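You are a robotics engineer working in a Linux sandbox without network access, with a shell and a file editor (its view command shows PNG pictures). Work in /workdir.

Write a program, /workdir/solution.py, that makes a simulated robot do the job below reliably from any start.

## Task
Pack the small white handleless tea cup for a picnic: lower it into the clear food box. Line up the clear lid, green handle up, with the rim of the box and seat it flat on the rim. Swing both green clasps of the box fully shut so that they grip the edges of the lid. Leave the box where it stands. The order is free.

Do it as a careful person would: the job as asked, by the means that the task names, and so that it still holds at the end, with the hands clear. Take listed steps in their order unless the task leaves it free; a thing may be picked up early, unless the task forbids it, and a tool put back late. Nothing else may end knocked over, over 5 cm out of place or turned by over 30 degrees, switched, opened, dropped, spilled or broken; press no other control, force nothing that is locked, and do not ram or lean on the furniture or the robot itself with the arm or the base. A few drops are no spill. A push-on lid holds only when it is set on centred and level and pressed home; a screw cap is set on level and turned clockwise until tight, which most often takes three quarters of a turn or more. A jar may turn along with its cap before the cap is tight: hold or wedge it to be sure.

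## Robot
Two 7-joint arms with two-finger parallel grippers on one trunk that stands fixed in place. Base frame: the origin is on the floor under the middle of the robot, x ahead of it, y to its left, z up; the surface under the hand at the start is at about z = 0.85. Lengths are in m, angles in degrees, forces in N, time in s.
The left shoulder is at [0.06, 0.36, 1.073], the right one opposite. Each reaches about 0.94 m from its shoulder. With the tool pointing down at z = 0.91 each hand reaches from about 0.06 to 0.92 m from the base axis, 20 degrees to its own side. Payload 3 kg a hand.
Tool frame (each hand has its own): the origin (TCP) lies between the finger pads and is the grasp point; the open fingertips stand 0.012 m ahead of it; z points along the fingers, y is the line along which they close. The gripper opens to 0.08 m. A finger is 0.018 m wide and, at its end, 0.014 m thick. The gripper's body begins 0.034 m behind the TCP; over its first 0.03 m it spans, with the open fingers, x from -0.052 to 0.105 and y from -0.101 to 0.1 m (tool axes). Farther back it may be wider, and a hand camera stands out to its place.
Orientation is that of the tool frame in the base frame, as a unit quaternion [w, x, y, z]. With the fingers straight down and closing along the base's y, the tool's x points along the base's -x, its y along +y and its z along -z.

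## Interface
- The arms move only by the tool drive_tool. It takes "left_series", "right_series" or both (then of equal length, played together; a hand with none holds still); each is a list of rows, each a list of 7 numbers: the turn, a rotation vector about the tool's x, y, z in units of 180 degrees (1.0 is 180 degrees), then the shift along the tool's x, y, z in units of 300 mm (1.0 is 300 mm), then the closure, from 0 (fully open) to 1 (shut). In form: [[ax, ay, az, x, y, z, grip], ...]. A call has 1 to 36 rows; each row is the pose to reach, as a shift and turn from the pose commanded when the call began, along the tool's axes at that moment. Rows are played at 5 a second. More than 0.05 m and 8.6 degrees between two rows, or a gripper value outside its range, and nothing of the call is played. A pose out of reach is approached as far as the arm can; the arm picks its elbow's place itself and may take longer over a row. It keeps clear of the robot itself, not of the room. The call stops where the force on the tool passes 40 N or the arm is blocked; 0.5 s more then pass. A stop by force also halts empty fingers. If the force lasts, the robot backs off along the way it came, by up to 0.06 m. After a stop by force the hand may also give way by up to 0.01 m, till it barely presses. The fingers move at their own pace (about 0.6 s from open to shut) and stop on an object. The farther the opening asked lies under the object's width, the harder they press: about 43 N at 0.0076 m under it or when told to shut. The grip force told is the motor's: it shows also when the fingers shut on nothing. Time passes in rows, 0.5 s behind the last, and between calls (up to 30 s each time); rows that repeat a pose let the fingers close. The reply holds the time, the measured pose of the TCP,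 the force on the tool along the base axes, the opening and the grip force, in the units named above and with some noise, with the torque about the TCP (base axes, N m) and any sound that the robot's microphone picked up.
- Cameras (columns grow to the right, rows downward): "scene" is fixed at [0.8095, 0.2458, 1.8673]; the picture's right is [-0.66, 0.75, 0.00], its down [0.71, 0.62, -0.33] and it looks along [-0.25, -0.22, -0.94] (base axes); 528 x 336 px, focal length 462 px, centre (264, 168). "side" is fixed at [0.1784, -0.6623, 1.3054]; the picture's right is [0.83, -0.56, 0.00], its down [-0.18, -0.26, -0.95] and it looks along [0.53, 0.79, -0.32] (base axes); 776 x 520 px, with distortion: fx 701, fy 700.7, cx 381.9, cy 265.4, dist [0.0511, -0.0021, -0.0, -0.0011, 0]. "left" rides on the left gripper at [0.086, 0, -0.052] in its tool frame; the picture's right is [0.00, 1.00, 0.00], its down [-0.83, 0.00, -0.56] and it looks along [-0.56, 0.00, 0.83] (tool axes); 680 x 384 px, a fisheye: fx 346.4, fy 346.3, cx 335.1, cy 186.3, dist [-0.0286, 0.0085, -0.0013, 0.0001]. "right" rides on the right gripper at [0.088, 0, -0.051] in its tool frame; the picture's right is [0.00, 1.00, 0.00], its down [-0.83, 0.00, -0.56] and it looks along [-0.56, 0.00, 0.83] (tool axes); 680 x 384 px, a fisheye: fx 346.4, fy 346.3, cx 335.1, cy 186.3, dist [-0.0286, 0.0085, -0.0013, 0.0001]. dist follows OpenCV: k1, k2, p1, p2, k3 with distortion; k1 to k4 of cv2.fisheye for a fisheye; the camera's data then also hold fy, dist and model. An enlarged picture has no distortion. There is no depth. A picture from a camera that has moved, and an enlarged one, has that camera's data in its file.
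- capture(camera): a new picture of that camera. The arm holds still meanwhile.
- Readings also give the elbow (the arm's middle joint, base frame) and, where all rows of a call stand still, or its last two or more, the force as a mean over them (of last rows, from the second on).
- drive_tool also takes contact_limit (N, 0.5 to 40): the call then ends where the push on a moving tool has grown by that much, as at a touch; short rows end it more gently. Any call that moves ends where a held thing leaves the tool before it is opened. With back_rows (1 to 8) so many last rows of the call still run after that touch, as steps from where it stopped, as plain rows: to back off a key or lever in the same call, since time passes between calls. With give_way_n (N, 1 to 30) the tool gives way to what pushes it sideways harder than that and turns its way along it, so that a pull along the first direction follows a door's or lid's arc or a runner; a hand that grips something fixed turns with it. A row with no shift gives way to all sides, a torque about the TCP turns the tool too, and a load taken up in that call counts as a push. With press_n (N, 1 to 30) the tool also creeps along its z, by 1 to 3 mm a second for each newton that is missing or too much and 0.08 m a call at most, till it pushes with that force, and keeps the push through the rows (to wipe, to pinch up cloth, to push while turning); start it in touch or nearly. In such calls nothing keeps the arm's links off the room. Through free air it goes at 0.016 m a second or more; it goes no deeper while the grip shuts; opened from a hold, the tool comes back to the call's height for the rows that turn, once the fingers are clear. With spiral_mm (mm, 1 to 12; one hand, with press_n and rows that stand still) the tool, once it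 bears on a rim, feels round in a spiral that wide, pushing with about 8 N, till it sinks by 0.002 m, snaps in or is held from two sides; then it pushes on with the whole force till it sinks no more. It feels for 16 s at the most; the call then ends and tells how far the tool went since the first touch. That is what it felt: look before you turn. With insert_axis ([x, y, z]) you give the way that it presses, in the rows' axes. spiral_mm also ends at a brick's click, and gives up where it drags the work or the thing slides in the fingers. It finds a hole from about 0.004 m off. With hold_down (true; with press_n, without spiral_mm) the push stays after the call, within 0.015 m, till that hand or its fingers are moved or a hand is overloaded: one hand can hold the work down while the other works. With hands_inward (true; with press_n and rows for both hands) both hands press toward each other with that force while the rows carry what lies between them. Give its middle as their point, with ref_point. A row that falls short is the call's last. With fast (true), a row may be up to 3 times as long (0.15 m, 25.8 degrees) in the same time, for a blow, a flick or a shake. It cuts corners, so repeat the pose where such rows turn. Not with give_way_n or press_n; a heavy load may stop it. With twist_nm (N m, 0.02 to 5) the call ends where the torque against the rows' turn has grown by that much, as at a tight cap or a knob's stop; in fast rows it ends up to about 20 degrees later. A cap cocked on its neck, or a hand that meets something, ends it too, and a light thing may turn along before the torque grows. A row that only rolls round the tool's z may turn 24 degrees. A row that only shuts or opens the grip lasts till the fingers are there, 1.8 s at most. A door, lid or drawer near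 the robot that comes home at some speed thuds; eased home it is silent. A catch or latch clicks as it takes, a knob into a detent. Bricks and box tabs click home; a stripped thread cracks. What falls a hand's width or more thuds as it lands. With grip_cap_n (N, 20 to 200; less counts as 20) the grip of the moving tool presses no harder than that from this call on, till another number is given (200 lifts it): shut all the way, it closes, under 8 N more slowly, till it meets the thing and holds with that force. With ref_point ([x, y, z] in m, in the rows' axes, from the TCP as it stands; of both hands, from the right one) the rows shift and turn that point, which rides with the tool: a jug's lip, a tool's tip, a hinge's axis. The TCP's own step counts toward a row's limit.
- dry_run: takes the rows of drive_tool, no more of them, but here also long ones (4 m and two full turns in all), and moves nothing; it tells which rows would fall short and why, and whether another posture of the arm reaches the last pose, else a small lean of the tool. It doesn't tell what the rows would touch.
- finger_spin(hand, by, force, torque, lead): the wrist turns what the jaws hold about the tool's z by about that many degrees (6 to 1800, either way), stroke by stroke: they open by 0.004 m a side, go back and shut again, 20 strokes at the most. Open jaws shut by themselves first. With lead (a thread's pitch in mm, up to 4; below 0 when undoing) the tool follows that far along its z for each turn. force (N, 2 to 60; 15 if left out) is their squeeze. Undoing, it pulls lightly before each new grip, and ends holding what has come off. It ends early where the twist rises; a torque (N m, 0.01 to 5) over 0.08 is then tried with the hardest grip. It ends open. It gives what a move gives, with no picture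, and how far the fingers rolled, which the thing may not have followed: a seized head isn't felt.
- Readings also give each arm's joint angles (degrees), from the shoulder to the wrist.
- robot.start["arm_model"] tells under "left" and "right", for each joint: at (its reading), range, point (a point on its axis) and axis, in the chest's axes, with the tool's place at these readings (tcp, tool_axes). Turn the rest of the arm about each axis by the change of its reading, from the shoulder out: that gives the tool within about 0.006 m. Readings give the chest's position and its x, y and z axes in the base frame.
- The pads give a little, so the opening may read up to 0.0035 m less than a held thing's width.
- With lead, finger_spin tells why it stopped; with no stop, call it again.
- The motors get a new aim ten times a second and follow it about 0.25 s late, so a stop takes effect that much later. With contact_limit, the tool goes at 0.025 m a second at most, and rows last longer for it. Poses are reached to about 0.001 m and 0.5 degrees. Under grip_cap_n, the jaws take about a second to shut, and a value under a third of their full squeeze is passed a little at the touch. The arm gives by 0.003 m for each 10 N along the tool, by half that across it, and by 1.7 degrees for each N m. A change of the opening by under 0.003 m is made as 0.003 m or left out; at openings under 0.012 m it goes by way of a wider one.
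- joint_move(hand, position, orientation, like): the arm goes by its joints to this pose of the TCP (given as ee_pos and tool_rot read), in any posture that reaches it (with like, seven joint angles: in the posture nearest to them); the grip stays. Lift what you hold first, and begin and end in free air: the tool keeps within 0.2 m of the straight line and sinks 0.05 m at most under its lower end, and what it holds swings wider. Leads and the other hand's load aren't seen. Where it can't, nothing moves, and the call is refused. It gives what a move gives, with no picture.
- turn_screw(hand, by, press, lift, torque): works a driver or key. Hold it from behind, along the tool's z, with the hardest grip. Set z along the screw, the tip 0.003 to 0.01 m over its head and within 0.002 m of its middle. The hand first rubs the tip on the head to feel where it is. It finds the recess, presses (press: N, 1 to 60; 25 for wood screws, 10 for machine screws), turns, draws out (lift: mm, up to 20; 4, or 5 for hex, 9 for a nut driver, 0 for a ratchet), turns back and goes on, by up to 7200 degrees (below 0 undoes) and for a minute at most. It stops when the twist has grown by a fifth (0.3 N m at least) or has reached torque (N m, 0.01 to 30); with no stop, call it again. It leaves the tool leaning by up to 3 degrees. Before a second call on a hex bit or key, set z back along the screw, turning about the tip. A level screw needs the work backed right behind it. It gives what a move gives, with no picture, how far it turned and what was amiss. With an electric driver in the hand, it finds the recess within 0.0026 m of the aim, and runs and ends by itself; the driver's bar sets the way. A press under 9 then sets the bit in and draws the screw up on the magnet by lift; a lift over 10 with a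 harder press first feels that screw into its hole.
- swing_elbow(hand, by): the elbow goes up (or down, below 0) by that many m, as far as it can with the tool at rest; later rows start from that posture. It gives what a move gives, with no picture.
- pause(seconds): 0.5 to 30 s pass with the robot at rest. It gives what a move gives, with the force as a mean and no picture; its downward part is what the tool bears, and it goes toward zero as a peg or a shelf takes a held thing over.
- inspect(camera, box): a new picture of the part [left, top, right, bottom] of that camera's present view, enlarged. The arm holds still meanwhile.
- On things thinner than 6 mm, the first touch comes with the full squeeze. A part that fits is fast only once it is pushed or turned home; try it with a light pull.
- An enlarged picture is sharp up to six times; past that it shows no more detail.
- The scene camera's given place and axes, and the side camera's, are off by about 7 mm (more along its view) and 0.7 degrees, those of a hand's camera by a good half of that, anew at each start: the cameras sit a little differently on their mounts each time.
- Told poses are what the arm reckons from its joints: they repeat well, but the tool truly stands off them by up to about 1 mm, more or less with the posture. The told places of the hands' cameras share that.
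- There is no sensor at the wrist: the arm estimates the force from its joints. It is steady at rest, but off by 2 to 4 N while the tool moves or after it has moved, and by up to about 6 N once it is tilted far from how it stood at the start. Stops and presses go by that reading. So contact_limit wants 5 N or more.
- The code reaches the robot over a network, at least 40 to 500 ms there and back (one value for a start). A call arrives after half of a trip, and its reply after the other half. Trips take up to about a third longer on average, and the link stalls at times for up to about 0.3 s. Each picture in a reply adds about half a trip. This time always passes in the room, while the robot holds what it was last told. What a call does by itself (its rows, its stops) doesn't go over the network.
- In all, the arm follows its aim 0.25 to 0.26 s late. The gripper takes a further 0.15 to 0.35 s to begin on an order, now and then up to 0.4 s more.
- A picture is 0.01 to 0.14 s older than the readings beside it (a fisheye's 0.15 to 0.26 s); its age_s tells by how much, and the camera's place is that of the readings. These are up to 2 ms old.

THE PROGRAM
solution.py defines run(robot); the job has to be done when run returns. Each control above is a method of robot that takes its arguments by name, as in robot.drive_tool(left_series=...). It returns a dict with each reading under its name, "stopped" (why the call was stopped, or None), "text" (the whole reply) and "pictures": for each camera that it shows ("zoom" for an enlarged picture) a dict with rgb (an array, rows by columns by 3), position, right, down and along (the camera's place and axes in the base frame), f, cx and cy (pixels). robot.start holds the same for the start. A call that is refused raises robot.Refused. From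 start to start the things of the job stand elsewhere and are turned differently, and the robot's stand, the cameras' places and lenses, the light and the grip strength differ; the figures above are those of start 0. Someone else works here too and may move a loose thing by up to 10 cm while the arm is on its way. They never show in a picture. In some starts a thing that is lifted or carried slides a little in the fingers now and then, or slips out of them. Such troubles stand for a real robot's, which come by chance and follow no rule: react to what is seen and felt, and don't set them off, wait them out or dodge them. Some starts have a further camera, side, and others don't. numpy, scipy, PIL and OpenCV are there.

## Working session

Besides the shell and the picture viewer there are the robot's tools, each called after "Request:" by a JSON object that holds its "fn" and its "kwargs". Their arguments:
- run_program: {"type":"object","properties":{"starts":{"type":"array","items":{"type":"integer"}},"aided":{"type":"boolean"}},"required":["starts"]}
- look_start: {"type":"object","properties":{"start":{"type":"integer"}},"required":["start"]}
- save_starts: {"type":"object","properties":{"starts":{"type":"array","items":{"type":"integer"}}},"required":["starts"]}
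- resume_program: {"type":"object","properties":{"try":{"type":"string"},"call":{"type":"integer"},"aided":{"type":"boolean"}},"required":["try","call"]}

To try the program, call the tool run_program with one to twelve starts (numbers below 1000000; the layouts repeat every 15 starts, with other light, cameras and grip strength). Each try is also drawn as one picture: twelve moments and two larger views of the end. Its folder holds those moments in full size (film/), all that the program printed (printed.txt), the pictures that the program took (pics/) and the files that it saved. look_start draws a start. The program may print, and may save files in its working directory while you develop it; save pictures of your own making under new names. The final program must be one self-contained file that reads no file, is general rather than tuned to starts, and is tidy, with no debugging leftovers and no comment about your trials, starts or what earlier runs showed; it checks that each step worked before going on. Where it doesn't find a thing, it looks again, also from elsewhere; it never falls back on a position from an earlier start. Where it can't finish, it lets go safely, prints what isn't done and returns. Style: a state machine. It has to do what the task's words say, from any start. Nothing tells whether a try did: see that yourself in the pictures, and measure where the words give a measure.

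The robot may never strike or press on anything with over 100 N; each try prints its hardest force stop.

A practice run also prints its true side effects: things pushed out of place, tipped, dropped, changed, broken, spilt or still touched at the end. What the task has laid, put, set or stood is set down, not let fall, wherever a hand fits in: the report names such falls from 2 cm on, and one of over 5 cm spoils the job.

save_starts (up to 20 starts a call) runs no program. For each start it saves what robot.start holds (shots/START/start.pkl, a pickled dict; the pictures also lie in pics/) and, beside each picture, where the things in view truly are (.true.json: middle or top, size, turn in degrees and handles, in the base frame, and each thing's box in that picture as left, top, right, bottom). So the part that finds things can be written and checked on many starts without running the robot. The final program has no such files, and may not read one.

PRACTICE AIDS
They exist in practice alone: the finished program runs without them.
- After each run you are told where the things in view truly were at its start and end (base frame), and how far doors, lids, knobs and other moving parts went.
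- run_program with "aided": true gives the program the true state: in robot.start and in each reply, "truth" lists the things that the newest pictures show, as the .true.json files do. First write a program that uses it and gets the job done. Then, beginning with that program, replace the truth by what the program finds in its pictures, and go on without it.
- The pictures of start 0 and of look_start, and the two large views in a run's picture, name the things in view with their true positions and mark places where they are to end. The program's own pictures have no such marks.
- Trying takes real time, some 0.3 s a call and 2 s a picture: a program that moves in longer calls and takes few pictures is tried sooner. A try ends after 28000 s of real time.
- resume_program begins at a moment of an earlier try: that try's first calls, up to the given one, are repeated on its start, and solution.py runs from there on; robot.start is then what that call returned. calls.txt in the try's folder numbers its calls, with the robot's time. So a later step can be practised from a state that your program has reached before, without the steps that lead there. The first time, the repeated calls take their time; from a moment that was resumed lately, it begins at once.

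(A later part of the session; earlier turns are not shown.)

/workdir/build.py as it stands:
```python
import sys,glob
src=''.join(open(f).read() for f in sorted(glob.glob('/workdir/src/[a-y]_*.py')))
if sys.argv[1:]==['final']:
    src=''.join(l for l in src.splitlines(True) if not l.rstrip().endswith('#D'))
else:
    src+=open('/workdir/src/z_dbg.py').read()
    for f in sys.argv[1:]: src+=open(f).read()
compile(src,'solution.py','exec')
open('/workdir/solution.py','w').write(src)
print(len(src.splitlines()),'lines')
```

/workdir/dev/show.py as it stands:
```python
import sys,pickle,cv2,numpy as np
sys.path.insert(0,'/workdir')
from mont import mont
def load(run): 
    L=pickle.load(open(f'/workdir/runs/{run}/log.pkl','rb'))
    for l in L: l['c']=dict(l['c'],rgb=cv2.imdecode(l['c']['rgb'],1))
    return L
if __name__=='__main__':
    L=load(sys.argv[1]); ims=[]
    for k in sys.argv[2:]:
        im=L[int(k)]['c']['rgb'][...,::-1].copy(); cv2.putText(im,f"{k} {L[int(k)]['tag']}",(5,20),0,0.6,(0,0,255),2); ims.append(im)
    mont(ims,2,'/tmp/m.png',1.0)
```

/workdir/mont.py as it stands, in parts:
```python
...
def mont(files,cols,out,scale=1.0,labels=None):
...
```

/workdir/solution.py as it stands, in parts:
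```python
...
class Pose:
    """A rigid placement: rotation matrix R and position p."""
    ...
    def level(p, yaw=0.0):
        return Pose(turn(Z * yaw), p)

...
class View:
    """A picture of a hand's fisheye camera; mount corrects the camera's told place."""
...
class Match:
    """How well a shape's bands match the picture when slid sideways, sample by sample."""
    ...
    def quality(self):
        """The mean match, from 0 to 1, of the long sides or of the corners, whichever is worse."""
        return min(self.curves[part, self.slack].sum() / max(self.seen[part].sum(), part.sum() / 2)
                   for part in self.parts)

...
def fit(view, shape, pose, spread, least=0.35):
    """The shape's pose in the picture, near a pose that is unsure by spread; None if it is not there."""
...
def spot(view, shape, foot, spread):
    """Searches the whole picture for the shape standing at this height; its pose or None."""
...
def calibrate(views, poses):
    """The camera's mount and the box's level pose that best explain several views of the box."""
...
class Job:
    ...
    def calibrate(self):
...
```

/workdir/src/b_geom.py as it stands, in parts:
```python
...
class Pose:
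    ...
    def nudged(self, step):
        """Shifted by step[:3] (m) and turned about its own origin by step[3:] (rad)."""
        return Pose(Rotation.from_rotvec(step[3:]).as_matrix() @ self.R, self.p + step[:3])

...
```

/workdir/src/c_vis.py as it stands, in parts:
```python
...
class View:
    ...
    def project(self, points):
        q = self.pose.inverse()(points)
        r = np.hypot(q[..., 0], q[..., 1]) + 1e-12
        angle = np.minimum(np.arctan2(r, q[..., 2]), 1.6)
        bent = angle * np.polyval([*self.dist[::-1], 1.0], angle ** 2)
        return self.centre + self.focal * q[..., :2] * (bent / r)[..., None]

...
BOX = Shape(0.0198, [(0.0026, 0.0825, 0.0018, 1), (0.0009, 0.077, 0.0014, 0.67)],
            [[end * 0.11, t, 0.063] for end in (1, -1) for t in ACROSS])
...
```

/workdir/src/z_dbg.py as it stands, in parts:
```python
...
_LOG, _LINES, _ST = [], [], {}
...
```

Request:
{"fn": "run_program", "kwargs": {"starts": [1212,2313,3414,4515,5616,6717,7818,8919,9020,10121,11222,12323], "aided": false}}

```text
start 1212: the program ran to its end; ended at 214 s after 137 calls; force stops 0; side effects: none; picture: runs/033_start1212/film.png
truly, at the start (base frame, m): small tea cup middle [0.742, 0.242, 0.885], turned 96.0 degrees; clear food box middle [0.65, -0.01, 0.891], turned 114.0 degrees; clear box lid middle [0.683, -0.209, 0.869], turned 180.0 degrees; clear box top [0.65, -0.01, 0.933], turned 114.0 degrees; green box clasp middle [0.556, -0.051, 0.913], turned to 100.0 degrees (shut 0.0, open 150.0); green box clasp middle [0.744, 0.031, 0.913], turned to 100.0 degrees (shut 0.0, open 150.0); mug middle [0.86, 0.23, 0.897], turned 110.0 degrees; lunch plate middle [0.9, 0.03, 0.862], turned -90.0 degrees
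truly, at the end (base frame, m): small tea cup middle [0.652, -0.01, 0.889], turned -3.0 degrees; clear food box middle [0.651, -0.01, 0.891], turned 113.0 degrees; clear box lid middle [0.651, -0.01, 0.947], turned 113.0 degrees; clear box top [0.651, -0.01, 0.933], turned 113.0 degrees; green box clasp middle [0.571, -0.044, 0.932], turned to 0.1 degrees (shut 0.0, open 150.0); green box clasp middle [0.73, 0.024, 0.932], turned to 0.0 degrees (shut 0.0, open 150.0)
truly, parts that move: green box clasp turns from 0 (shut) to 150 (open) degrees: 100 at the start, 100 to 100 on the way, 100 at the end; green box clasp turns from 0 (shut) to 150 (open) degrees: 100 at the start, 100 to 100 on the way, 100 at the end; top drawer unit drawer slides from 0 (shut) to 663 (open) mm: 0 at the start, 0 to 0 on the way, 0 at the end; second drawer unit drawer slides from 0 (shut) to 663 (open) mm: 0 at the start, 0 to 0 on the way, 0 at the end; green box clasp turns from 0 (shut) to 150 (open) degrees: 100.1 at the start, 100.1 to 100.1 on the way, 100.1 at the end; green box clasp turns from 0 (shut) to 150 (open) degrees: 61.4 at the start, 0.1 to 61.4 on the way, 0.1 at the end; green box clasp turns from 0 (shut) to 150 (open) degrees: 100.1 at the start, 100.1 to 100.1 on the way, 100.1 at the end; green box clasp turns from 0 (shut) to 150 (open) degrees: 60 at the start, 0.1 to 60 on the way, 0.1 at the end
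pick lid: the lid is not where it was
The cup is packed, the lid is seated and both clasps are shut.

start 2313: the program ran to its end; ended at 215 s after 129 calls; force stops 0; side effects: none; picture: runs/033_start2313/film.png
truly, at the start (base frame, m): small tea cup middle [0.591, 0.328, 0.885], turned 176.0 degrees; clear food box middle [0.621, 0.183, 0.891], turned 161.0 degrees; clear box lid middle [0.616, -0.102, 0.869], turned -106.0 degrees; clear box top [0.621, 0.183, 0.933], turned 161.0 degrees; green box clasp middle [0.587, 0.086, 0.913], turned to 100.0 degrees (shut 0.0, open 150.0); green box clasp middle [0.655, 0.28, 0.913], turned to 100.0 degrees (shut 0.0, open 150.0); lunch plate middle [0.9, 0.03, 0.862], turned -90.0 degrees
truly, at the end (base frame, m): small tea cup middle [0.622, 0.182, 0.889], turned -174.0 degrees; clear food box middle [0.621, 0.183, 0.891], turned 161.0 degrees; clear box lid middle [0.621, 0.183, 0.947], turned 161.0 degrees; clear box top [0.621, 0.183, 0.933], turned 161.0 degrees; green box clasp middle [0.593, 0.101, 0.932], turned to 0.1 degrees (shut 0.0, open 150.0); green box clasp middle [0.649, 0.264, 0.932], turned to 0.0 degrees (shut 0.0, open 150.0)
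truly, parts that move: green box clasp turns from 0 (shut) to 150 (open) degrees: 100 at the start, 0.1 to 100 on the way, 0.1 at the end; green box clasp turns from 0 (shut) to 150 (open) degrees: 100 at the start, 100 to 100 on the way, 100 at the end; top drawer unit drawer slides from 0 (shut) to 663 (open) mm: 0 at the start, 0 to 0 on the way, 0 at the end; second drawer unit drawer slides from 0 (shut) to 663 (open) mm: 0 at the start, 0 to 0 on the way, 0 at the end; green box clasp turns from 0 (shut) to 150 (open) degrees: 100.1 at the start, 100.1 to 100.1 on the way, 100.1 at the end; green box clasp turns from 0 (shut) to 150 (open) degrees: 55.5 at the start, 0.1 to 55.5 on the way, 0.1 at the end; green box clasp turns from 0 (shut) to 150 (open) degrees: 56.5 at the start, 56.5 to 56.5 on the way, 56.5 at the end; green box clasp turns from 0 (shut) to 150 (open) degrees: 0 at the start, 0 to 0 on the way, 0 at the end
The cup is packed, the lid is seated and both clasps are shut.

start 3414: the program ran to its end; ended at 144 s after 77 calls; force stops 0; side effects: none; picture: runs/033_start3414/film.png
truly, at the start (base frame, m): small tea cup middle [0.57, 0.176, 0.885], turned 121.0 degrees; clear food box middle [0.694, 0.009, 0.891], turned -3.0 degrees; clear box lid middle [0.677, -0.22, 0.869], turned 74.0 degrees; clear box top [0.694, 0.009, 0.933], turned -3.0 degrees; green box clasp middle [0.7, 0.111, 0.913], turned to 100.0 degrees (shut 0.0, open 150.0); green box clasp middle [0.688, -0.094, 0.913], turned to 100.0 degrees (shut 0.0, open 150.0); mug middle [0.86, 0.18, 0.897], turned 110.0 degrees
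truly, at the end (base frame, m): small tea cup middle [0.57, 0.176, 0.885], turned 121.0 degrees; clear food box middle [0.694, 0.009, 0.891], turned -3.0 degrees; clear box lid middle [0.677, -0.22, 0.869], turned 74.0 degrees; clear box top [0.694, 0.009, 0.933], turned -3.0 degrees; green box clasp middle [0.7, 0.111, 0.913], turned to 100.0 degrees (shut 0.0, open 150.0); green box clasp middle [0.688, -0.094, 0.913], turned to 100.0 degrees (shut 0.0, open 150.0)
truly, parts that move: green box clasp turns from 0 (shut) to 150 (open) degrees: 100 at the start, 100 to 100 on the way, 100 at the end; green box clasp turns from 0 (shut) to 150 (open) degrees: 100 at the start, 100 to 100 on the way, 100 at the end; top drawer unit drawer slides from 0 (shut) to 663 (open) mm: 0 at the start, 0 to 0 on the way, 0 at the end
calibrate: the pictures of the box do not agree
calibrate: the pictures of the box do not agree
calibrate: the pictures of the box do not agree
calibrate: the pictures of the box do not agree
calibrate: the pictures of the box do not agree
Giving up at 'find box'. Not done: cup, lid and clasps.

start 4515: the program ran to its end; ended at 226 s after 130 calls; force stops 0; side effects: none; picture: runs/033_start4515/film.png
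truly, at the start (base frame, m): small tea cup middle [0.676, 0.275, 0.885], turned 34.0 degrees; clear food box middle [0.642, 0.108, 0.891], turned 165.0 degrees; clear box lid middle [0.685, -0.167, 0.869], turned -177.0 degrees; clear box top [0.642, 0.108, 0.933], turned 165.0 degrees; green box clasp middle [0.615, 0.009, 0.913], turned to 100.0 degrees (shut 0.0, open 150.0); green box clasp middle [0.669, 0.207, 0.913], turned to 100.0 degrees (shut 0.0, open 150.0); lunch plate middle [0.9, -0.02, 0.862], turned -90.0 degrees
truly, at the end (base frame, m): small tea cup middle [0.643, 0.107, 0.889], turned -12.0 degrees; clear food box middle [0.643, 0.106, 0.891], turned 165.0 degrees; clear box lid middle [0.643, 0.107, 0.947], turned 165.0 degrees; clear box top [0.643, 0.106, 0.933], turned 165.0 degrees; green box clasp middle [0.62, 0.023, 0.932], turned to 0.1 degrees (shut 0.0, open 150.0); green box clasp middle [0.665, 0.19, 0.932], turned to 0.0 degrees (shut 0.0, open 150.0)
truly, parts that move: green box clasp turns from 0 (shut) to 150 (open) degrees: 100 at the start, 100 to 100 on the way, 100 at the end; green box clasp turns from 0 (shut) to 150 (open) degrees: 100 at the start, 100 to 100.1 on the way, 100.1 at the end; top drawer unit drawer slides from 0 (shut) to 663 (open) mm: 0 at the start, 0 to 0 on the way, 0 at the end; kettle switch turns from 0 (shut) to 14 (open) degrees: 0 at the start, 0 to 0 on the way, 0 at the end; second drawer unit drawer slides from 0 (shut) to 663 (open) mm: 0 at the start, 0 to 0 on the way, 0 at the end; green box clasp turns from 0 (shut) to 150 (open) degrees: 100 at the start, 100 to 100.1 on the way, 100.1 at the end; green box clasp turns from 0 (shut) to 150 (open) degrees: 100.1 at the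 start, 100.1 to 100.1 on the way, 100.1 at the end; green box clasp turns from 0 (shut) to 150 (open) degrees: 57.5 at the start, 0.1 to 57.5 on the way, 0.1 at the end
The cup is packed, the lid is seated and both clasps are shut.

start 5616: the program ran to its end; ended at 202 s after 131 calls; force stops 0; side effects: none; picture: runs/033_start5616/film.png
truly, at the start (base frame, m): small tea cup middle [0.531, 0.29, 0.885], turned -38.0 degrees; clear food box middle [0.616, 0.077, 0.891], turned -140.0 degrees; clear box lid middle [0.526, -0.147, 0.869], turned -3.0 degrees; clear box top [0.616, 0.077, 0.933], turned -140.0 degrees; green box clasp middle [0.682, -0.002, 0.913], turned to 100.0 degrees (shut 0.0, open 150.0); green box clasp middle [0.55, 0.155, 0.913], turned to 100.0 degrees (shut 0.0, open 150.0)
truly, at the end (base frame, m): small tea cup middle [0.616, 0.074, 0.889], turned -178.0 degrees; clear food box middle [0.617, 0.076, 0.891], turned -140.0 degrees; clear box lid middle [0.617, 0.076, 0.947], turned 40.0 degrees; clear box top [0.617, 0.076, 0.933], turned -140.0 degrees; green box clasp middle [0.672, 0.01, 0.932], turned to -0.0 degrees (shut 0.0, open 150.0); green box clasp middle [0.561, 0.142, 0.932], turned to 0.1 degrees (shut 0.0, open 150.0)
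truly, parts that move: green box clasp turns from 0 (shut) to 150 (open) degrees: 100 at the start, 100 to 100 on the way, 100 at the end; green box clasp turns from 0 (shut) to 150 (open) degrees: 100 at the start, 64.9 to 100 on the way, 64.9 at the end; top drawer unit drawer slides from 0 (shut) to 663 (open) mm: 0 at the start, 0 to 0 on the way, 0 at the end; right pot cupboard door turns from 0 (shut) to 108 (open) degrees: 0 at the start, 0 to 0 on the way, 0 at the end; second drawer unit drawer slides from 0 (shut) to 663 (open) mm: 0 at the start, 0 to 0 on the way, 0 at the end; green box clasp turns from 0 (shut) to 150 (open) degrees: 60.9 at the start, -0 to 60.9 on the way, -0 at the end; green box clasp turns from 0 (shut) to 150 (open) degrees: 100.1 at the start, 100.1 to 100.1 on the way, 100.1 at the end; green box clasp turns from 0 (shut) to 150 (open) degrees: -0 at the start, -0 to -0 on the way, -0 at the end
The cup is packed, the lid is seated and both clasps are shut.

start 6717: the program ran to its end; ended at 187 s after 129 calls; force stops 0; side effects: none; picture: runs/033_start6717/film.png
truly, at the start (base frame, m): small tea cup middle [0.742, 0.242, 0.885], turned 96.0 degrees; clear food box middle [0.65, -0.01, 0.891], turned 114.0 degrees; clear box lid middle [0.683, -0.209, 0.869], turned 180.0 degrees; clear box top [0.65, -0.01, 0.933], turned 114.0 degrees; green box clasp middle [0.556, -0.051, 0.913], turned to 100.0 degrees (shut 0.0, open 150.0); green box clasp middle [0.744, 0.031, 0.913], turned to 100.0 degrees (shut 0.0, open 150.0); mug middle [0.86, 0.23, 0.897], turned 110.0 degrees
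truly, at the end (base frame, m): small tea cup middle [0.649, -0.01, 0.889], turned 0.0 degrees; clear food box middle [0.648, -0.011, 0.891], turned 114.0 degrees; clear box lid middle [0.649, -0.011, 0.947], turned 114.0 degrees; clear box top [0.648, -0.011, 0.933], turned 114.0 degrees; green box clasp middle [0.569, -0.046, 0.932], turned to 0.1 degrees (shut 0.0, open 150.0); green box clasp middle [0.727, 0.024, 0.932], turned to 0.0 degrees (shut 0.0, open 150.0)
truly, parts that move: green box clasp turns from 0 (shut) to 150 (open) degrees: 100 at the start, 100 to 100 on the way, 100 at the end; green box clasp turns from 0 (shut) to 150 (open) degrees: 100 at the start, 100 to 100 on the way, 100 at the end; top drawer unit drawer slides from 0 (shut) to 663 (open) mm: 0 at the start, 0 to 0 on the way, 0 at the end; second drawer unit drawer slides from 0 (shut) to 663 (open) mm: 0 at the start, 0 to 0 on the way, 0 at the end; green box clasp turns from 0 (shut) to 150 (open) degrees: 100.1 at the start, 100.1 to 100.1 on the way, 100.1 at the end; green box clasp turns from 0 (shut) to 150 (open) degrees: 66.5 at the start, 66.5 to 66.5 on the way, 66.5 at the end; green box clasp turns from 0 (shut) to 150 (open) degrees: 100.1 at the start, 100.1 to 100.1 on the way, 100.1 at the end; green box clasp turns from 0 (shut) to 150 (open) degrees: 21.6 at the start, 0.1 to 21.6 on the way, 0.1 at the end
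The cup is packed, the lid is seated and both clasps are shut.

start 7818: the program ran to its end; ended at 200 s after 132 calls; force stops 0; side effects: none; picture: runs/033_start7818/film.png
truly, at the start (base frame, m): small tea cup middle [0.591, 0.328, 0.885], turned 176.0 degrees; clear food box middle [0.621, 0.183, 0.891], turned 161.0 degrees; clear box lid middle [0.616, -0.102, 0.869], turned -106.0 degrees; clear box top [0.621, 0.183, 0.933], turned 161.0 degrees; green box clasp middle [0.587, 0.086, 0.913], turned to 100.0 degrees (shut 0.0, open 150.0); green box clasp middle [0.655, 0.28, 0.913], turned to 100.0 degrees (shut 0.0, open 150.0)
truly, at the end (base frame, m): small tea cup middle [0.623, 0.183, 0.889], turned -173.0 degrees; clear food box middle [0.621, 0.183, 0.891], turned 161.0 degrees; clear box lid middle [0.621, 0.182, 0.947], turned 161.0 degrees; clear box top [0.621, 0.183, 0.933], turned 161.0 degrees; green box clasp middle [0.594, 0.101, 0.932], turned to 0.1 degrees (shut 0.0, open 150.0); green box clasp middle [0.649, 0.264, 0.932], turned to 0.0 degrees (shut 0.0, open 150.0)
truly, parts that move: green box clasp turns from 0 (shut) to 150 (open) degrees: 100 at the start, 100 to 100 on the way, 100 at the end; green box clasp turns from 0 (shut) to 150 (open) degrees: 100 at the start, 100 to 100 on the way, 100 at the end; top drawer unit drawer slides from 0 (shut) to 663 (open) mm: 0 at the start, 0 to 0 on the way, 0 at the end; second drawer unit drawer slides from 0 (shut) to 663 (open) mm: 0 at the start, 0 to 0 on the way, 0 at the end; green box clasp turns from 0 (shut) to 150 (open) degrees: 100.1 at the start, 100.1 to 100.1 on the way, 100.1 at the end; green box clasp turns from 0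 (shut) to 150 (open) degrees: 55.4 at the start, 0.1 to 55.4 on the way, 0.1 at the end; green box clasp turns from 0 (shut) to 150 (open) degrees: 100.1 at the start, 100.1 to 100.1 on the way, 100.1 at the end; green box clasp turns from 0 (shut) to 150 (open) degrees: 58 at the start, 58 to 58 on the way, 58 at the end
The cup is packed, the lid is seated and both clasps are shut.

start 8919: the program ran to its end; ended at 197 s after 131 calls; force stops 0; side effects: none; picture: runs/033_start8919/film.png
truly, at the start (base frame, m): small tea cup middle [0.57, 0.176, 0.885], turned 121.0 degrees; clear food box middle [0.694, 0.009, 0.891], turned -3.0 degrees; clear box lid middle [0.677, -0.22, 0.869], turned 74.0 degrees; clear box top [0.694, 0.009, 0.933], turned -3.0 degrees; green box clasp middle [0.7, 0.111, 0.913], turned to 100.0 degrees (shut 0.0, open 150.0); green box clasp middle [0.688, -0.094, 0.913], turned to 100.0 degrees (shut 0.0, open 150.0)
truly, at the end (base frame, m): small tea cup middle [0.695, 0.007, 0.889], turned 118.0 degrees; clear food box middle [0.694, 0.007, 0.891], turned -3.0 degrees; clear box lid middle [0.694, 0.007, 0.947], turned -3.0 degrees; clear box top [0.694, 0.007, 0.933], turned -3.0 degrees; green box clasp middle [0.698, 0.093, 0.932], turned to 0.0 degrees (shut 0.0, open 150.0); green box clasp middle [0.689, -0.079, 0.932], turned to -0.0 degrees (shut 0.0, open 150.0)
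truly, parts that move: green box clasp turns from 0 (shut) to 150 (open) degrees: 100 at the start, 100 to 100 on the way, 100 at the end; green box clasp turns from 0 (shut) to 150 (open) degrees: 100 at the start, 100 to 100 on the way, 100 at the end; top drawer unit drawer slides from 0 (shut) to 663 (open) mm: 0 at the start, 0 to 0 on the way, 0 at the end; second drawer unit drawer slides from 0 (shut) to 663 (open) mm: 0 at the start, 0 to 0 on the way, 0 at the end; green box clasp turns from 0 (shut) to 150 (open) degrees: 100 at the start, 100 to 100 on the way, 100 at the end; green box clasp turns from 0 (shut) to 150 (open) degrees: 59.3 at the start, 59.3 to 59.3 on the way, 59.3 at the end; green box clasp turns from 0 (shut) to 150 (open) degrees: 100.1 at the start, 100.1 to 100.1 on the way, 100.1 at the end; green box clasp turns from 0 (shut) to 150 (open) degrees: 13.1 at the start, 0.1 to 13.1 on the way, 0.1 at the end
The cup is packed, the lid is seated and both clasps are shut.

start 9020: the program ran to its end; ended at 216 s after 142 calls; force stops 0; side effects: none; picture: runs/033_start9020/film.png
truly, at the start (base frame, m): small tea cup middle [0.73, 0.152, 0.885], turned -30.0 degrees; clear food box middle [0.616, -0.002, 0.891], turned 179.0 degrees; clear box lid middle [0.59, -0.241, 0.869], turned 38.0 degrees; clear box top [0.616, -0.002, 0.933], turned 179.0 degrees; green box clasp middle [0.614, -0.105, 0.913], turned to 100.0 degrees (shut 0.0, open 150.0); green box clasp middle [0.618, 0.101, 0.913], turned to 100.0 degrees (shut 0.0, open 150.0); mug middle [0.86, 0.13, 0.897], turned 110.0 degrees
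truly, at the end (base frame, m): small tea cup middle [0.617, -0.001, 0.889], turned -6.0 degrees; clear food box middle [0.616, -0.002, 0.891], turned 179.0 degrees; clear box lid middle [0.617, -0.002, 0.947], turned -1.0 degrees; clear box top [0.616, -0.002, 0.933], turned 179.0 degrees; green box clasp middle [0.614, -0.088, 0.932], turned to 0.1 degrees (shut 0.0, open 150.0); green box clasp middle [0.618, 0.084, 0.932], turned to -0.0 degrees (shut 0.0, open 150.0)
truly, parts that move: green box clasp turns from 0 (shut) to 150 (open) degrees: 100 at the start, 0.1 to 100 on the way, 0.1 at the end; green box clasp turns from 0 (shut) to 150 (open) degrees: 100 at the start, -0 to 100 on the way, -0 at the end; top drawer unit drawer slides from 0 (shut) to 663 (open) mm: 0 at the start, 0 to 0 on the way, 0 at the end; second drawer unit drawer slides from 0 (shut) to 663 (open) mm: 0 at the start, 0 to 0 on the way, 0 at the end; green box clasp turns from 0 (shut) to 150 (open) degrees: 100.1 at the start, 100.1 to 100.1 on the way, 100.1 at the end; green box clasp turns from 0 (shut) to 150 (open) degrees: 56.1 at the start, 56.1 to 56.1 on the way, 56.1 at the end; green box clasp turns from 0 (shut) to 150 (open) degrees: 100.1 at the start, 100.1 to 100.1 on the way, 100.1 at the end; green box clasp turns from 0 (shut) to 150 (open) degrees: 10.8 at the start, 0 to 10.8 on the way, -0 at the end
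pick cup: the cup is not where it was
The cup is packed, the lid is seated and both clasps are shut.

start 10121: the program ran to its end; ended at 200 s after 131 calls; force stops 0; side effects: none; picture: runs/033_start10121/film.png
truly, at the start (base frame, m): small tea cup middle [0.759, 0.262, 0.885], turned 114.0 degrees; clear food box middle [0.663, 0.109, 0.891], turned 130.0 degrees; clear box lid middle [0.751, -0.249, 0.869], turned 37.0 degrees; clear box top [0.663, 0.109, 0.933], turned 130.0 degrees; green box clasp middle [0.585, 0.042, 0.913], turned to 100.0 degrees (shut 0.0, open 150.0); green box clasp middle [0.741, 0.175, 0.913], turned to 100.0 degrees (shut 0.0, open 150.0)
truly, at the end (base frame, m): small tea cup middle [0.665, 0.109, 0.889], turned -159.0 degrees; clear food box middle [0.664, 0.11, 0.891], turned 131.0 degrees; clear box lid middle [0.664, 0.109, 0.947], turned -49.0 degrees; clear box top [0.664, 0.11, 0.933], turned 131.0 degrees; green box clasp middle [0.599, 0.053, 0.932], turned to 0.1 degrees (shut 0.0, open 150.0); green box clasp middle [0.729, 0.166, 0.932], turned to 0.0 degrees (shut 0.0, open 150.0)
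truly, parts that move: green box clasp turns from 0 (shut) to 150 (open) degrees: 100 at the start, 100 to 100 on the way, 100 at the end; green box clasp turns from 0 (shut) to 150 (open) degrees: 100 at the start, 100 to 100 on the way, 100 at the end; top drawer unit drawer slides from 0 (shut) to 663 (open) mm: 0 at the start, 0 to 0 on the way, 0 at the end; kettle switch turns from 0 (shut) to 14 (open) degrees: 0 at the start, 0 to 0 on the way, 0 at the end; second drawer unit drawer slides from 0 (shut) to 663 (open) mm: 0 at the start, 0 to 0 on the way, 0 at the end; green box clasp turns from 0 (shut) to 150 (open) degrees: 100.1 at the start, 100.1 to 100.1 on the way, 100.1 at the end; green box clasp turns from 0 (shut) to 150 (open) degrees: 58.4 at the start, 58.4 to 58.4 on the way, 58.4 at the end; green box clasp turns from 0 (shut) to 150 (open) degrees: 11.3 at the start, 0.1 to 11.3 on the way, 0.1 at the end
The cup is packed, the lid is seated and both clasps are shut.

start 11222: the program ran to its end; ended at 164 s after 151 calls; force stops 1, the hardest at 40 N; side effects: none; picture: runs/033_start11222/film.png
truly, at the start (base frame, m): small tea cup middle [0.58, 0.189, 0.885], turned 139.0 degrees; clear food box middle [0.603, 0.021, 0.891], turned -163.0 degrees; clear box lid middle [0.669, -0.186, 0.869], turned -171.0 degrees; clear box top [0.603, 0.021, 0.933], turned -163.0 degrees; green box clasp middle [0.633, -0.077, 0.913], turned to 100.0 degrees (shut 0.0, open 150.0); green box clasp middle [0.573, 0.119, 0.913], turned to 100.0 degrees (shut 0.0, open 150.0); plastic board middle [0.87, 0.38, 0.855], turned -88.0 degrees
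truly, at the end (base frame, m): small tea cup middle [0.773, 0.1, 0.88], turned -123.0 degrees; clear food box middle [0.603, 0.021, 0.891], turned -163.0 degrees; clear box lid middle [0.669, -0.186, 0.869], turned -171.0 degrees; clear box top [0.603, 0.021, 0.933], turned -163.0 degrees; green box clasp middle [0.633, -0.077, 0.913], turned to 100.0 degrees (shut 0.0, open 150.0); green box clasp middle [0.573, 0.119, 0.913], turned to 100.0 degrees (shut 0.0, open 150.0)
truly, parts that move: green box clasp turns from 0 (shut) to 150 (open) degrees: 100 at the start, 100 to 100 on the way, 100 at the end; green box clasp turns from 0 (shut) to 150 (open) degrees: 100 at the start, 100 to 100 on the way, 100 at the end; top drawer unit drawer slides from 0 (shut) to 663 (open) mm: 0 at the start, 0 to 0 on the way, 0 at the end
pick cup: what was held has slipped out of the fingers
stand cup: no hand reaches the fallen cup
stand cup: no hand reaches the fallen cup
stand cup: no hand reaches the fallen cup
stand cup: no hand reaches the fallen cup
pick cup: the cup is not between the fingers
stand cup: what was held has slipped out of the fingers
stand cup: no hand reaches the fallen cup
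Giving up at 'stand cup'. Not done: cup, lid and clasps.

start 12323: the program ran to its end; ended at 228 s after 134 calls; force stops 0; side effects: none; picture: runs/033_start12323/film.png
truly, at the start (base frame, m): small tea cup middle [0.591, 0.225, 0.885], turned 143.0 degrees; clear food box middle [0.555, 0.062, 0.891], turned -110.0 degrees; clear box lid middle [0.618, -0.209, 0.869], turned -136.0 degrees; clear box top [0.555, 0.062, 0.933], turned -110.0 degrees; green box clasp middle [0.652, 0.027, 0.913], turned to 100.0 degrees (shut 0.0, open 150.0); green box clasp middle [0.458, 0.097, 0.913], turned to 100.0 degrees (shut 0.0, open 150.0); lunch plate middle [0.85, -0.07, 0.862], turned -90.0 degrees
truly, at the end (base frame, m): small tea cup middle [0.556, 0.064, 0.889], turned 32.0 degrees; clear food box middle [0.555, 0.062, 0.891], turned -110.0 degrees; clear box lid middle [0.555, 0.062, 0.947], turned -110.0 degrees; clear box top [0.555, 0.062, 0.933], turned -110.0 degrees; green box clasp middle [0.636, 0.032, 0.932], turned to 0.0 degrees (shut 0.0, open 150.0); green box clasp middle [0.474, 0.092, 0.932], turned to -0.0 degrees (shut 0.0, open 150.0)
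truly, parts that move: green box clasp turns from 0 (shut) to 150 (open) degrees: 100 at the start, 100 to 100 on the way, 100 at the end; green box clasp turns from 0 (shut) to 150 (open) degrees: 100 at the start, 100 to 100 on the way, 100 at the end; top drawer unit drawer slides from 0 (shut) to 663 (open) mm: 0 at the start, 0 to 0 on the way, 0 at the end; kettle switch turns from 0 (shut) to 14 (open) degrees: 0 at the start, 0 to 0 on the way, 0 at the end; second drawer unit drawer slides from 0 (shut) to 663 (open) mm: 0 at the start, 0 to 0 on the way, 0 at the end; green box clasp turns from 0 (shut) to 150 (open) degrees: 61.6 at the start, 6.7 to 61.6 on the way, 6.7 at the end; green box clasp turns from 0 (shut) to 150 (open) degrees: 100.1 at the start, 100.1 to 100.1 on the way, 100.1 at the end; green box clasp turns from 0 (shut) to 150 (open) degrees: 0.1 at the start, 0.1 to 0.1 on the way, 0.1 at the end
The cup is packed, the lid is seated and both clasps are shut.
```

View /workdir/runs/033_start11222/film.png

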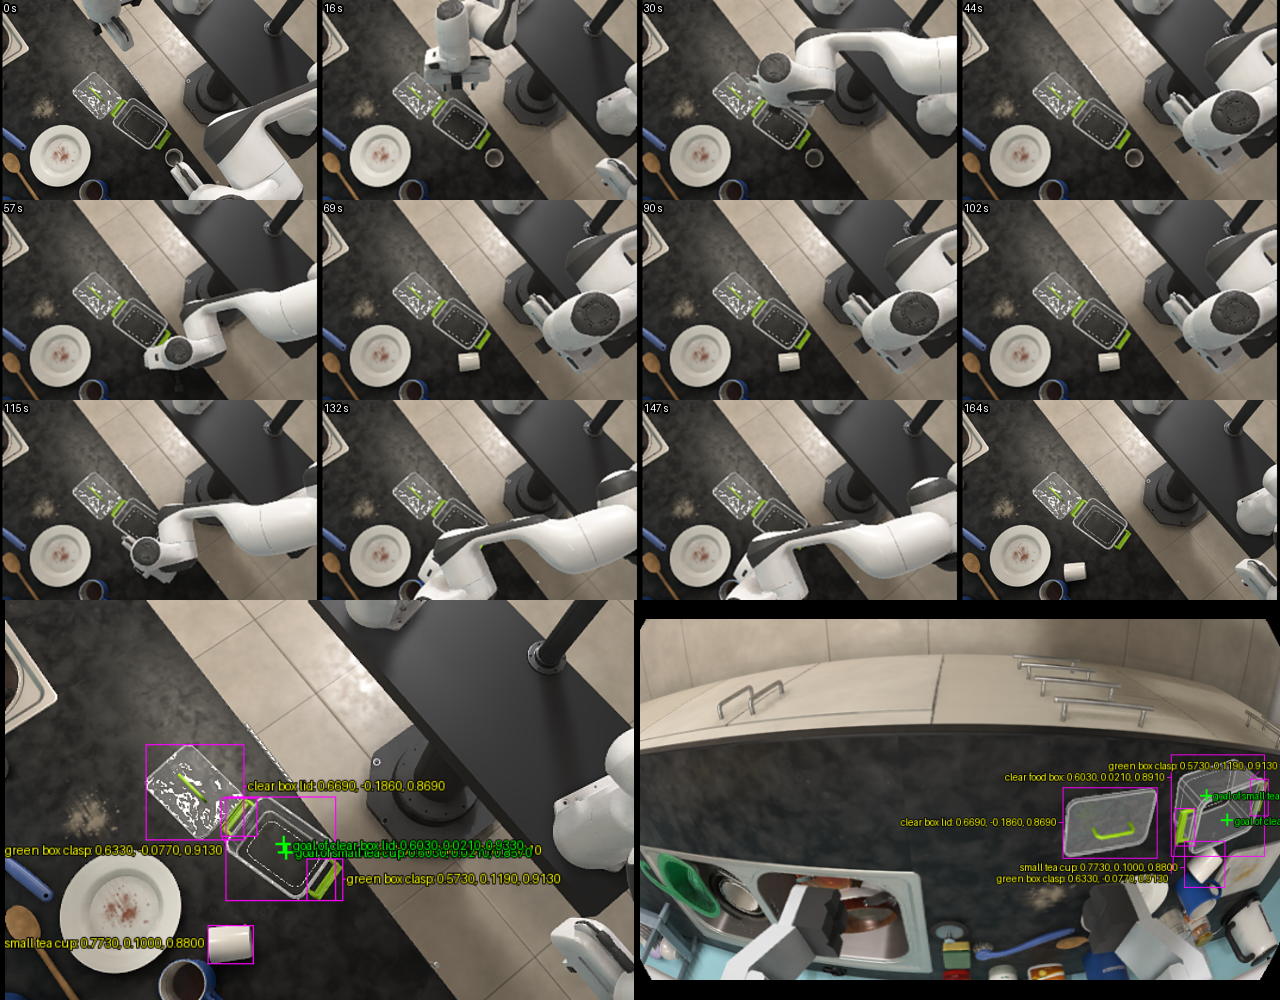

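```bash
cd /workdir; ls runs/033_start3414/pics | grep png | tr '\n' ' '; echo; ls runs/033_start11222/pics | grep png | tr '\n' ' '; echo; cat mont.py; ls dev; cut -c1-150 runs/033_start11222/calls.txt | sed -n '38,60p'
```

```text
000_left.png 000_right.png 000_scene.png 000_side.png 005_right.png 009_right.png 013_right.png 017_right.png 020_right.png 025_right.png 029_right.png 032_right.png 036_right.png 040_right.png 045_right.png 049_right.png 053_right.png 056_right.png 060_right.png 064_right.png 068_right.png 072_right.png 076_right.png 079_right.png 083_right.png 087_right.png 090_right.png 094_right.png 098_right.png 
000_left.png 000_right.png 000_scene.png 000_side.png 004_right.png 008_right.png 011_right.png 015_right.png 018_right.png 024_left.png 027_left.png 031_left.png 034_left.png 038_left.png 044_left.png 056_left.png 075_left.png 094_left.png 113_left.png 132_left.png 138_left.png 150_left.png 157_left.png 168_left.png 172_left.png 
import sys,cv2,numpy as np
def mont(files,cols,out,scale=1.0,labels=None):
    ims=[cv2.imread(f) if isinstance(f,str) else f for f in files]
    ims=[i if i is not None else np.zeros((10,10,3),np.uint8) for i in ims]
    h=max(i.shape[0] for i in ims); w=max(i.shape[1] for i in ims)
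    rows=(len(ims)+cols-1)//cols
    M=np.zeros((rows*h,cols*w,3),np.uint8)
    for k,i in enumerate(ims):
        r,c=divmod(k,cols); M[r*h:r*h+i.shape[0],c*w:c*w+i.shape[1]]=i
        cv2.putText(M,str(labels[k] if labels else k),(c*w+4,r*h+20),0,0.7,(0,255,255),2)
    if scale!=1: M=cv2.resize(M,None,fx=scale,fy=scale,interpolation=cv2.INTER_AREA if scale<1 else cv2.INTER_CUBIC)
    cv2.imwrite(out,M)
if __name__=='__main__':
    mont(sys.argv[4:],int(sys.argv[2]),sys.argv[1],float(sys.argv[3]))
base.py
brief.sh
c_tmp.py
cal1.py
cal2.py
cal3.py
cal4.py
cal5.py
cal6.py
cal7.py
e1.py
e2.py
e3.py
e4.py
e5.py
e6.py
e7.py
e8.py
final_v1.py
lab.py
p0_geom.py
p1_vis.py
p2_find.py
p3_hand.py
show.py
sum.py
t_clasp.py
t_cons.py
t_cup.py
t_land.py
t_lie.py
t_lie2.py
t_q.py
t_spot.py
t_thru.py
v1.py
x1.py
x_common.py
x_lie.py
x_slip.py
x_tr.py
38 54.3 s drive_tool
39 57.0 s drive_tool
40 59.0 s drive_tool
41 61.0 s drive_tool
42 63.7 s pause
43 65.1 s drive_tool
44 69.0 s drive_tool
45 70.1 s pause
46 70.3 s capture
47 74.9 s dry_run
48 75.0 s dry_run
49 75.2 s dry_run
50 75.3 s dry_run
51 75.4 s dry_run
52 75.5 s dry_run
53 75.7 s dry_run
54 75.8 s dry_run
55 76.0 s dry_run
56 76.1 s dry_run
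57 76.3 s dry_run
58 76.4 s dry_run
59 76.8 s dry_run
60 76.9 s dry_run
```

```bash
cd /workdir; R=runs/033_start3414/pics; python3 mont.py /tmp/m.png 2 0.85 $R/005_right.png $R/009_right.png $R/013_right.png $R/017_right.png $R/020_right.png $R/000_left.png; cat $R/009_right.json; cat dev/t_q.py | head -40
```

```text
{"position": [0.5786, 0.0723, 1.1228], "right": [0.4968, 0.8678, -0.0011], "down": [0.7169, -0.4096, 0.5643], "along": [0.4892, -0.2811, -0.8256], "f": 346.4, "cx": 335.1, "cy": 186.3, "fy": 346.3, "dist": [-0.0286, 0.0085, -0.0013, 0.0001], "model": "fisheye", "age_s": 0.172}# quality of true fits and of false fits on logged pictures
import sys; sys.path.insert(0,'/workdir'); sys.path.insert(0,'/workdir/dev')
import solution as S, numpy as np, collections
from show import load
S.DBG=lambda *a:None
rng=np.random.default_rng(0)
T=collections.defaultdict(list); F=collections.defaultdict(list)
def rawfit(v,shape,pose,spread):
    q=[]; orig=S.Match.quality
    def spy(self): r=orig(self); q.append(r); return 1
    S.Match.quality=spy; p=S.fit(v,shape,pose,spread); S.Match.quality=orig
    return p,q[-1]
for run in sys.argv[1:]:
  for k,l in enumerate(load(run)):
    t={x['name']:x for x in l['truth'] or []}
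    if l['tag'] in ('find box','calibrate','shut clasp','find cup','pick cup'): continue
    v=S.View(l['c'],S.Pose(*l['mount'])); jobs=[]
    if 'clear food box' in t and l['tag'] in ('check box','place cup','check cup','seat lid'):
        b=t['clear food box']; jobs.append(('box',S.COVERED_BOX if l['tag']=='check box' else S.BOX,S.Pose.level([*b['centre'][:2],0.85],b['yaw']+90),S.STANDING))
    if 'clear box lid' in t and l['tag'] in ('find lid','pick lid','seat lid') and t['clear box lid']['tilt']<3:
        b=t['clear box lid']; jobs.append(('lid',S.LID,S.Pose.level(np.array(b['centre'])-S.Z*0.019,b['yaw']+90),S.LOOSE))
    for name,shape,pose,spread in jobs:
        p,q=rawfit(v,shape,pose,spread); T[l['tag'],name].append((round(q,2),))
        a=rng.uniform(0,360) if rng.random()<0.5 else pose.yaw+rng.choice([0,180]); d=rng.uniform(0.02,0.05)
        p2,q=rawfit(v,shape,pose.shifted(S.heading(a)*d),spread)
        if np.linalg.norm(p2.p-pose.p)>0.005: F[l['tag'],name].append(round(q,2))
for k in T: print(k,'true',sorted(float(x[0]) for x in T[k])[:8],'false',sorted(map(float,F[k]))[-8:])
```

View /tmp/m.png

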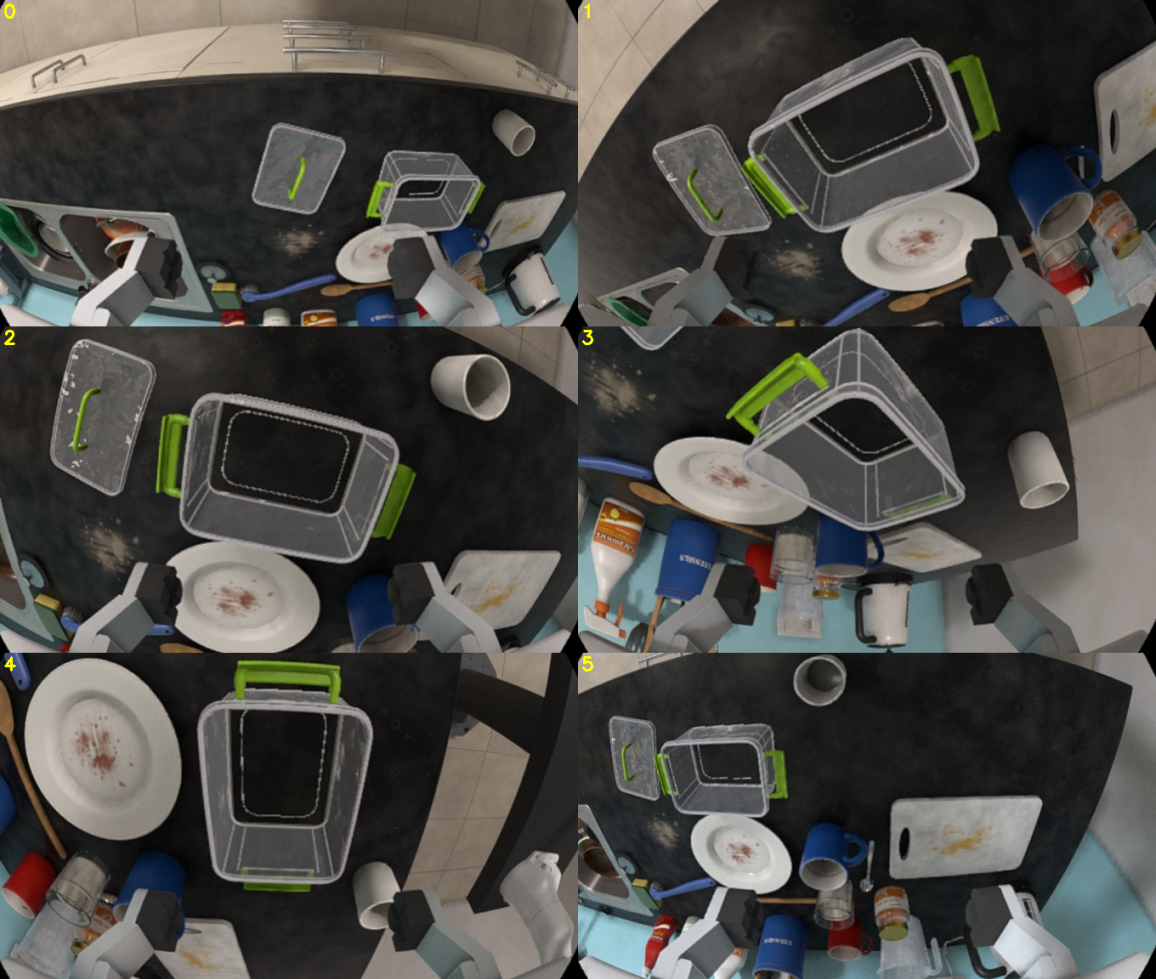

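```bash
cd /workdir; python3 build.py; cat > dev/pics.py <<'E'
import sys,json,glob,cv2,numpy as np
sys.path.insert(0,'/workdir')
import solution as S
S._ST['echo']=True
def pic(f):
    c=json.load(open(f[:-4]+'.json')); c['rgb']=cv2.imread(f)[...,::-1].copy(); return c
def hand_pics(run,h=None):
    return [f for f in sorted(glob.glob(f'/workdir/runs/{run}/pics/*.png')) if not f.split('/')[-1].startswith('000') and (h is None or h in f.split('/')[-1])]
I=S.Pose.level(np.zeros(3))
def calib(files,box):
    views,poses=[],[]
    for f in files:
        v=S.View(pic(f),I); p=S.fit(v,S.BOX,box,S.UNCALIBRATED) or S.spot(v,S.BOX,S.COUNTER,S.UNCALIBRATED)
        if p: views.append(v); poses.append(p)
    return views,poses,S.calibrate(views,poses)
E
cd /tmp; python3 - <<'E'
import sys; sys.path.insert(0,'/workdir/dev')
from pics import *
F=hand_pics('033_start3414')
for k in (0,5):
    box=S.spot(S.View(pic(F[k]),I),S.BOX,S.COUNTER,S.UNCALIBRATED)
    views,poses,(m,b,q)=calib(F[k+1:k+5],box)
    print(m.p*1e3,np.degrees(S.Rotation.from_matrix(m.R).as_rotvec()),b.p*1e3,b.yaw,q,[round(S.Match(v,S.BOX,b,0.0).quality(),2) for v in views])
E
grep -h "calib " /workdir/runs/02[6-8]*/debug.txt | awk '{print $NF}' | sort -n | head -20 | tr '\n' ' '
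```

```text
1072 lines
   spot box 1.05
   fit box q 0.62 green 0.99 [690.8   7.7 849.1] yaw 87.39 tilt 0.35 moved [ 0.8  0.2 -0.9]
   fit box q 0.69 green 1.00 [693.1   8.8 850.2] yaw 87.26 tilt 0.60 moved [2.4 1.1 1.1]
   fit box q 0.77 green 1.00 [692.6   8.3 850.7] yaw 87.31 tilt 0.31 moved [1.8 0.6 1.5]
   fit box q 0.69 green 0.50 [691.8   9.8 849.2] yaw 87.51 tilt 0.35 moved [1.1 2.1 0.1]
   fit box q 0.85 green 1.00 [693.5   8.3 849.7] yaw 87.32 tilt 0.19 moved [2.7 0.6 0.6]
[-5.4 -1.4  3.5] [-0.   1.3 -1.2] [693.3   8.9 846.6] 88.95597195179263 0.4142588108372955 [np.float64(0.71), np.float64(0.73), np.float64(0.41), np.float64(0.83)]
   spot box 1.04
   fit box q 0.64 green 1.00 [690.5   7.5 848.3] yaw 87.36 tilt 0.31 moved [ 0.5 -0.  -1.7]
   fit box q 0.75 green 1.00 [692.9   9.3 850.6] yaw 87.25 tilt 0.55 moved [2.4 1.8 2.3]
   fit box q 0.79 green 1.00 [692.7   8.6 850.8] yaw 87.32 tilt 0.26 moved [2.2 1.1 2.4]
   fit box q 0.76 green 0.50 [692.1  10.  849.6] yaw 87.50 tilt 0.31 moved [1.6 2.5 1.3]
   fit box q 0.84 green 1.00 [693.8   8.3 850.2] yaw 87.32 tilt 0.22 moved [3.4 0.8 1.9]
[-4.8 -0.7  3.1] [ 0.   1.2 -1. ] [693.5   9.3 847.6] 88.73282414226796 0.4078154417828406 [np.float64(0.76), np.float64(0.75), np.float64(0.41), np.float64(0.84)]
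0.55 0.55 0.57 0.58 0.59 0.59 0.60 0.60 0.60 0.60 0.60 0.61 0.62 0.62 0.63 0.63 0.64 0.64 0.65 0.66 
```

```bash
cd /tmp; cat > /workdir/dev/t_cal.py <<'E'
import sys; sys.path.insert(0,'/workdir/dev')
from pics import *
from scipy.optimize import least_squares
S.DBG=lambda *a:None
F=hand_pics('033_start3414')
box=S.spot(S.View(pic(F[0]),I),S.BOX,S.COUNTER,S.UNCALIBRATED)
views=[S.View(pic(f),I) for f in F[1:5]]
poses=[S.fit(v,S.BOX,box,S.UNCALIBRATED) for v in views]
for p in poses: print(p.p*1e3,np.degrees(S.Rotation.from_matrix(p.R).as_rotvec()), p.R[:,2]*57.3)
start=S.Pose.level(poses[-1].p*[1,1,0]+S.Z*S.COUNTER,poses[-1].yaw)
def unpack(x): return I.nudged(x[:6]), start.nudged(np.r_[x[6:9],0,0,x[9]])
def parts(x):
    m,b=unpack(x); return [mm.misfit(v.told@m,b) for v,mm in zip(views,matches)]
def misfit(x): return np.concatenate(parts(x)+[x/0.05])
x=np.zeros(10)
for loss in ("soft_l1","cauchy","cauchy"):
    matches=[S.Match(v,S.BOX,p,0.0015) for v,p in zip(views,poses)]
    print(' before',[(len(r),round(float(np.median(np.abs(r))),2)) for r in parts(x)])
    r=least_squares(misfit,x,loss=loss,f_scale=0.7,x_scale=0.001); x=r.x
    print(loss,x[:3]*1e3,np.degrees(x[3:6]),x[6:9]*1e3,np.degrees(x[9]),r.cost,[(len(r),round(float(np.median(np.abs(r))),2)) for r in parts(x)])
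    m,b=unpack(x); poses=[b]*4
    for v in views: v.pose=v.told@m
ims=[]
for f,v,mm in zip(F[1:5],views,matches):
    im=cv2.resize(cv2.imread(f),None,fx=2.5,fy=2.5,interpolation=cv2.INTER_CUBIC)
    for u in v.project(b(S.BOX.points[:,0])): cv2.circle(im,tuple(np.rint((u+0.5)*2.5-0.5).astype(int)),1,(0,0,255),-1)
    ims.append(im[0:720,380:1300])
from mont import mont
mont(ims,2,'/tmp/m.png',0.75)
E
python3 /workdir/dev/t_cal.py; sed -n 5,20p /workdir/runs/033_start3414/calls.txt | tr '\n' ';'
```

```text
[693.1   8.8 850.2] [-0.5  0.4 87.3] [-0.1  0.6 57.3]
[692.6   8.3 850.7] [ 0.3  0.1 87.3] [ 0.3 -0.1 57.3]
[691.8   9.8 849.2] [-0.4  0.1 87.5] [-0.2  0.3 57.3]
[693.5   8.3 849.7] [-0.2 -0.1 87.3] [-0.2  0.1 57.3]
 before [(120, 0.57), (130, 0.29), (124, 1.37), (130, 0.18)]
soft_l1 [-5.4 -1.7  2.4] [-0.3  1.2 -0.6] [-0.2  0.7 -1.9] 1.0308051230249868 56.87673709099765 [(120, 0.14), (130, 0.31), (124, 0.6), (130, 0.15)]
 before [(119, 0.14), (130, 0.32), (118, 0.59), (130, 0.14)]
cauchy [-5.5 -1.5  3.1] [-0.1  1.3 -1. ] [-0.2  0.7 -2.9] 1.4870659339397432 38.08374273358052 [(119, 0.13), (130, 0.24), (118, 0.45), (130, 0.18)]
 before [(120, 0.12), (130, 0.25), (100, 0.34), (130, 0.18)]
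cauchy [-5.4 -1.4  3.5] [-0.   1.3 -1.2] [-0.1  0.6 -3.4] 1.6397671765147992 26.20970056390914 [(120, 0.16), (130, 0.2), (100, 0.33), (130, 0.22)]
5 10.9 s drive_tool;6 12.3 s pause;7 12.9 s capture;8 15.5 s drive_tool;9 17.1 s pause;10 17.6 s capture;11 20.4 s drive_tool;12 22.1 s pause;13 22.7 s capture;14 25.4 s drive_tool;15 26.9 s pause;16 27.5 s capture;17 31.4 s drive_tool;18 33.0 s pause;19 33.4 s capture;20 37.7 s drive_tool;
```

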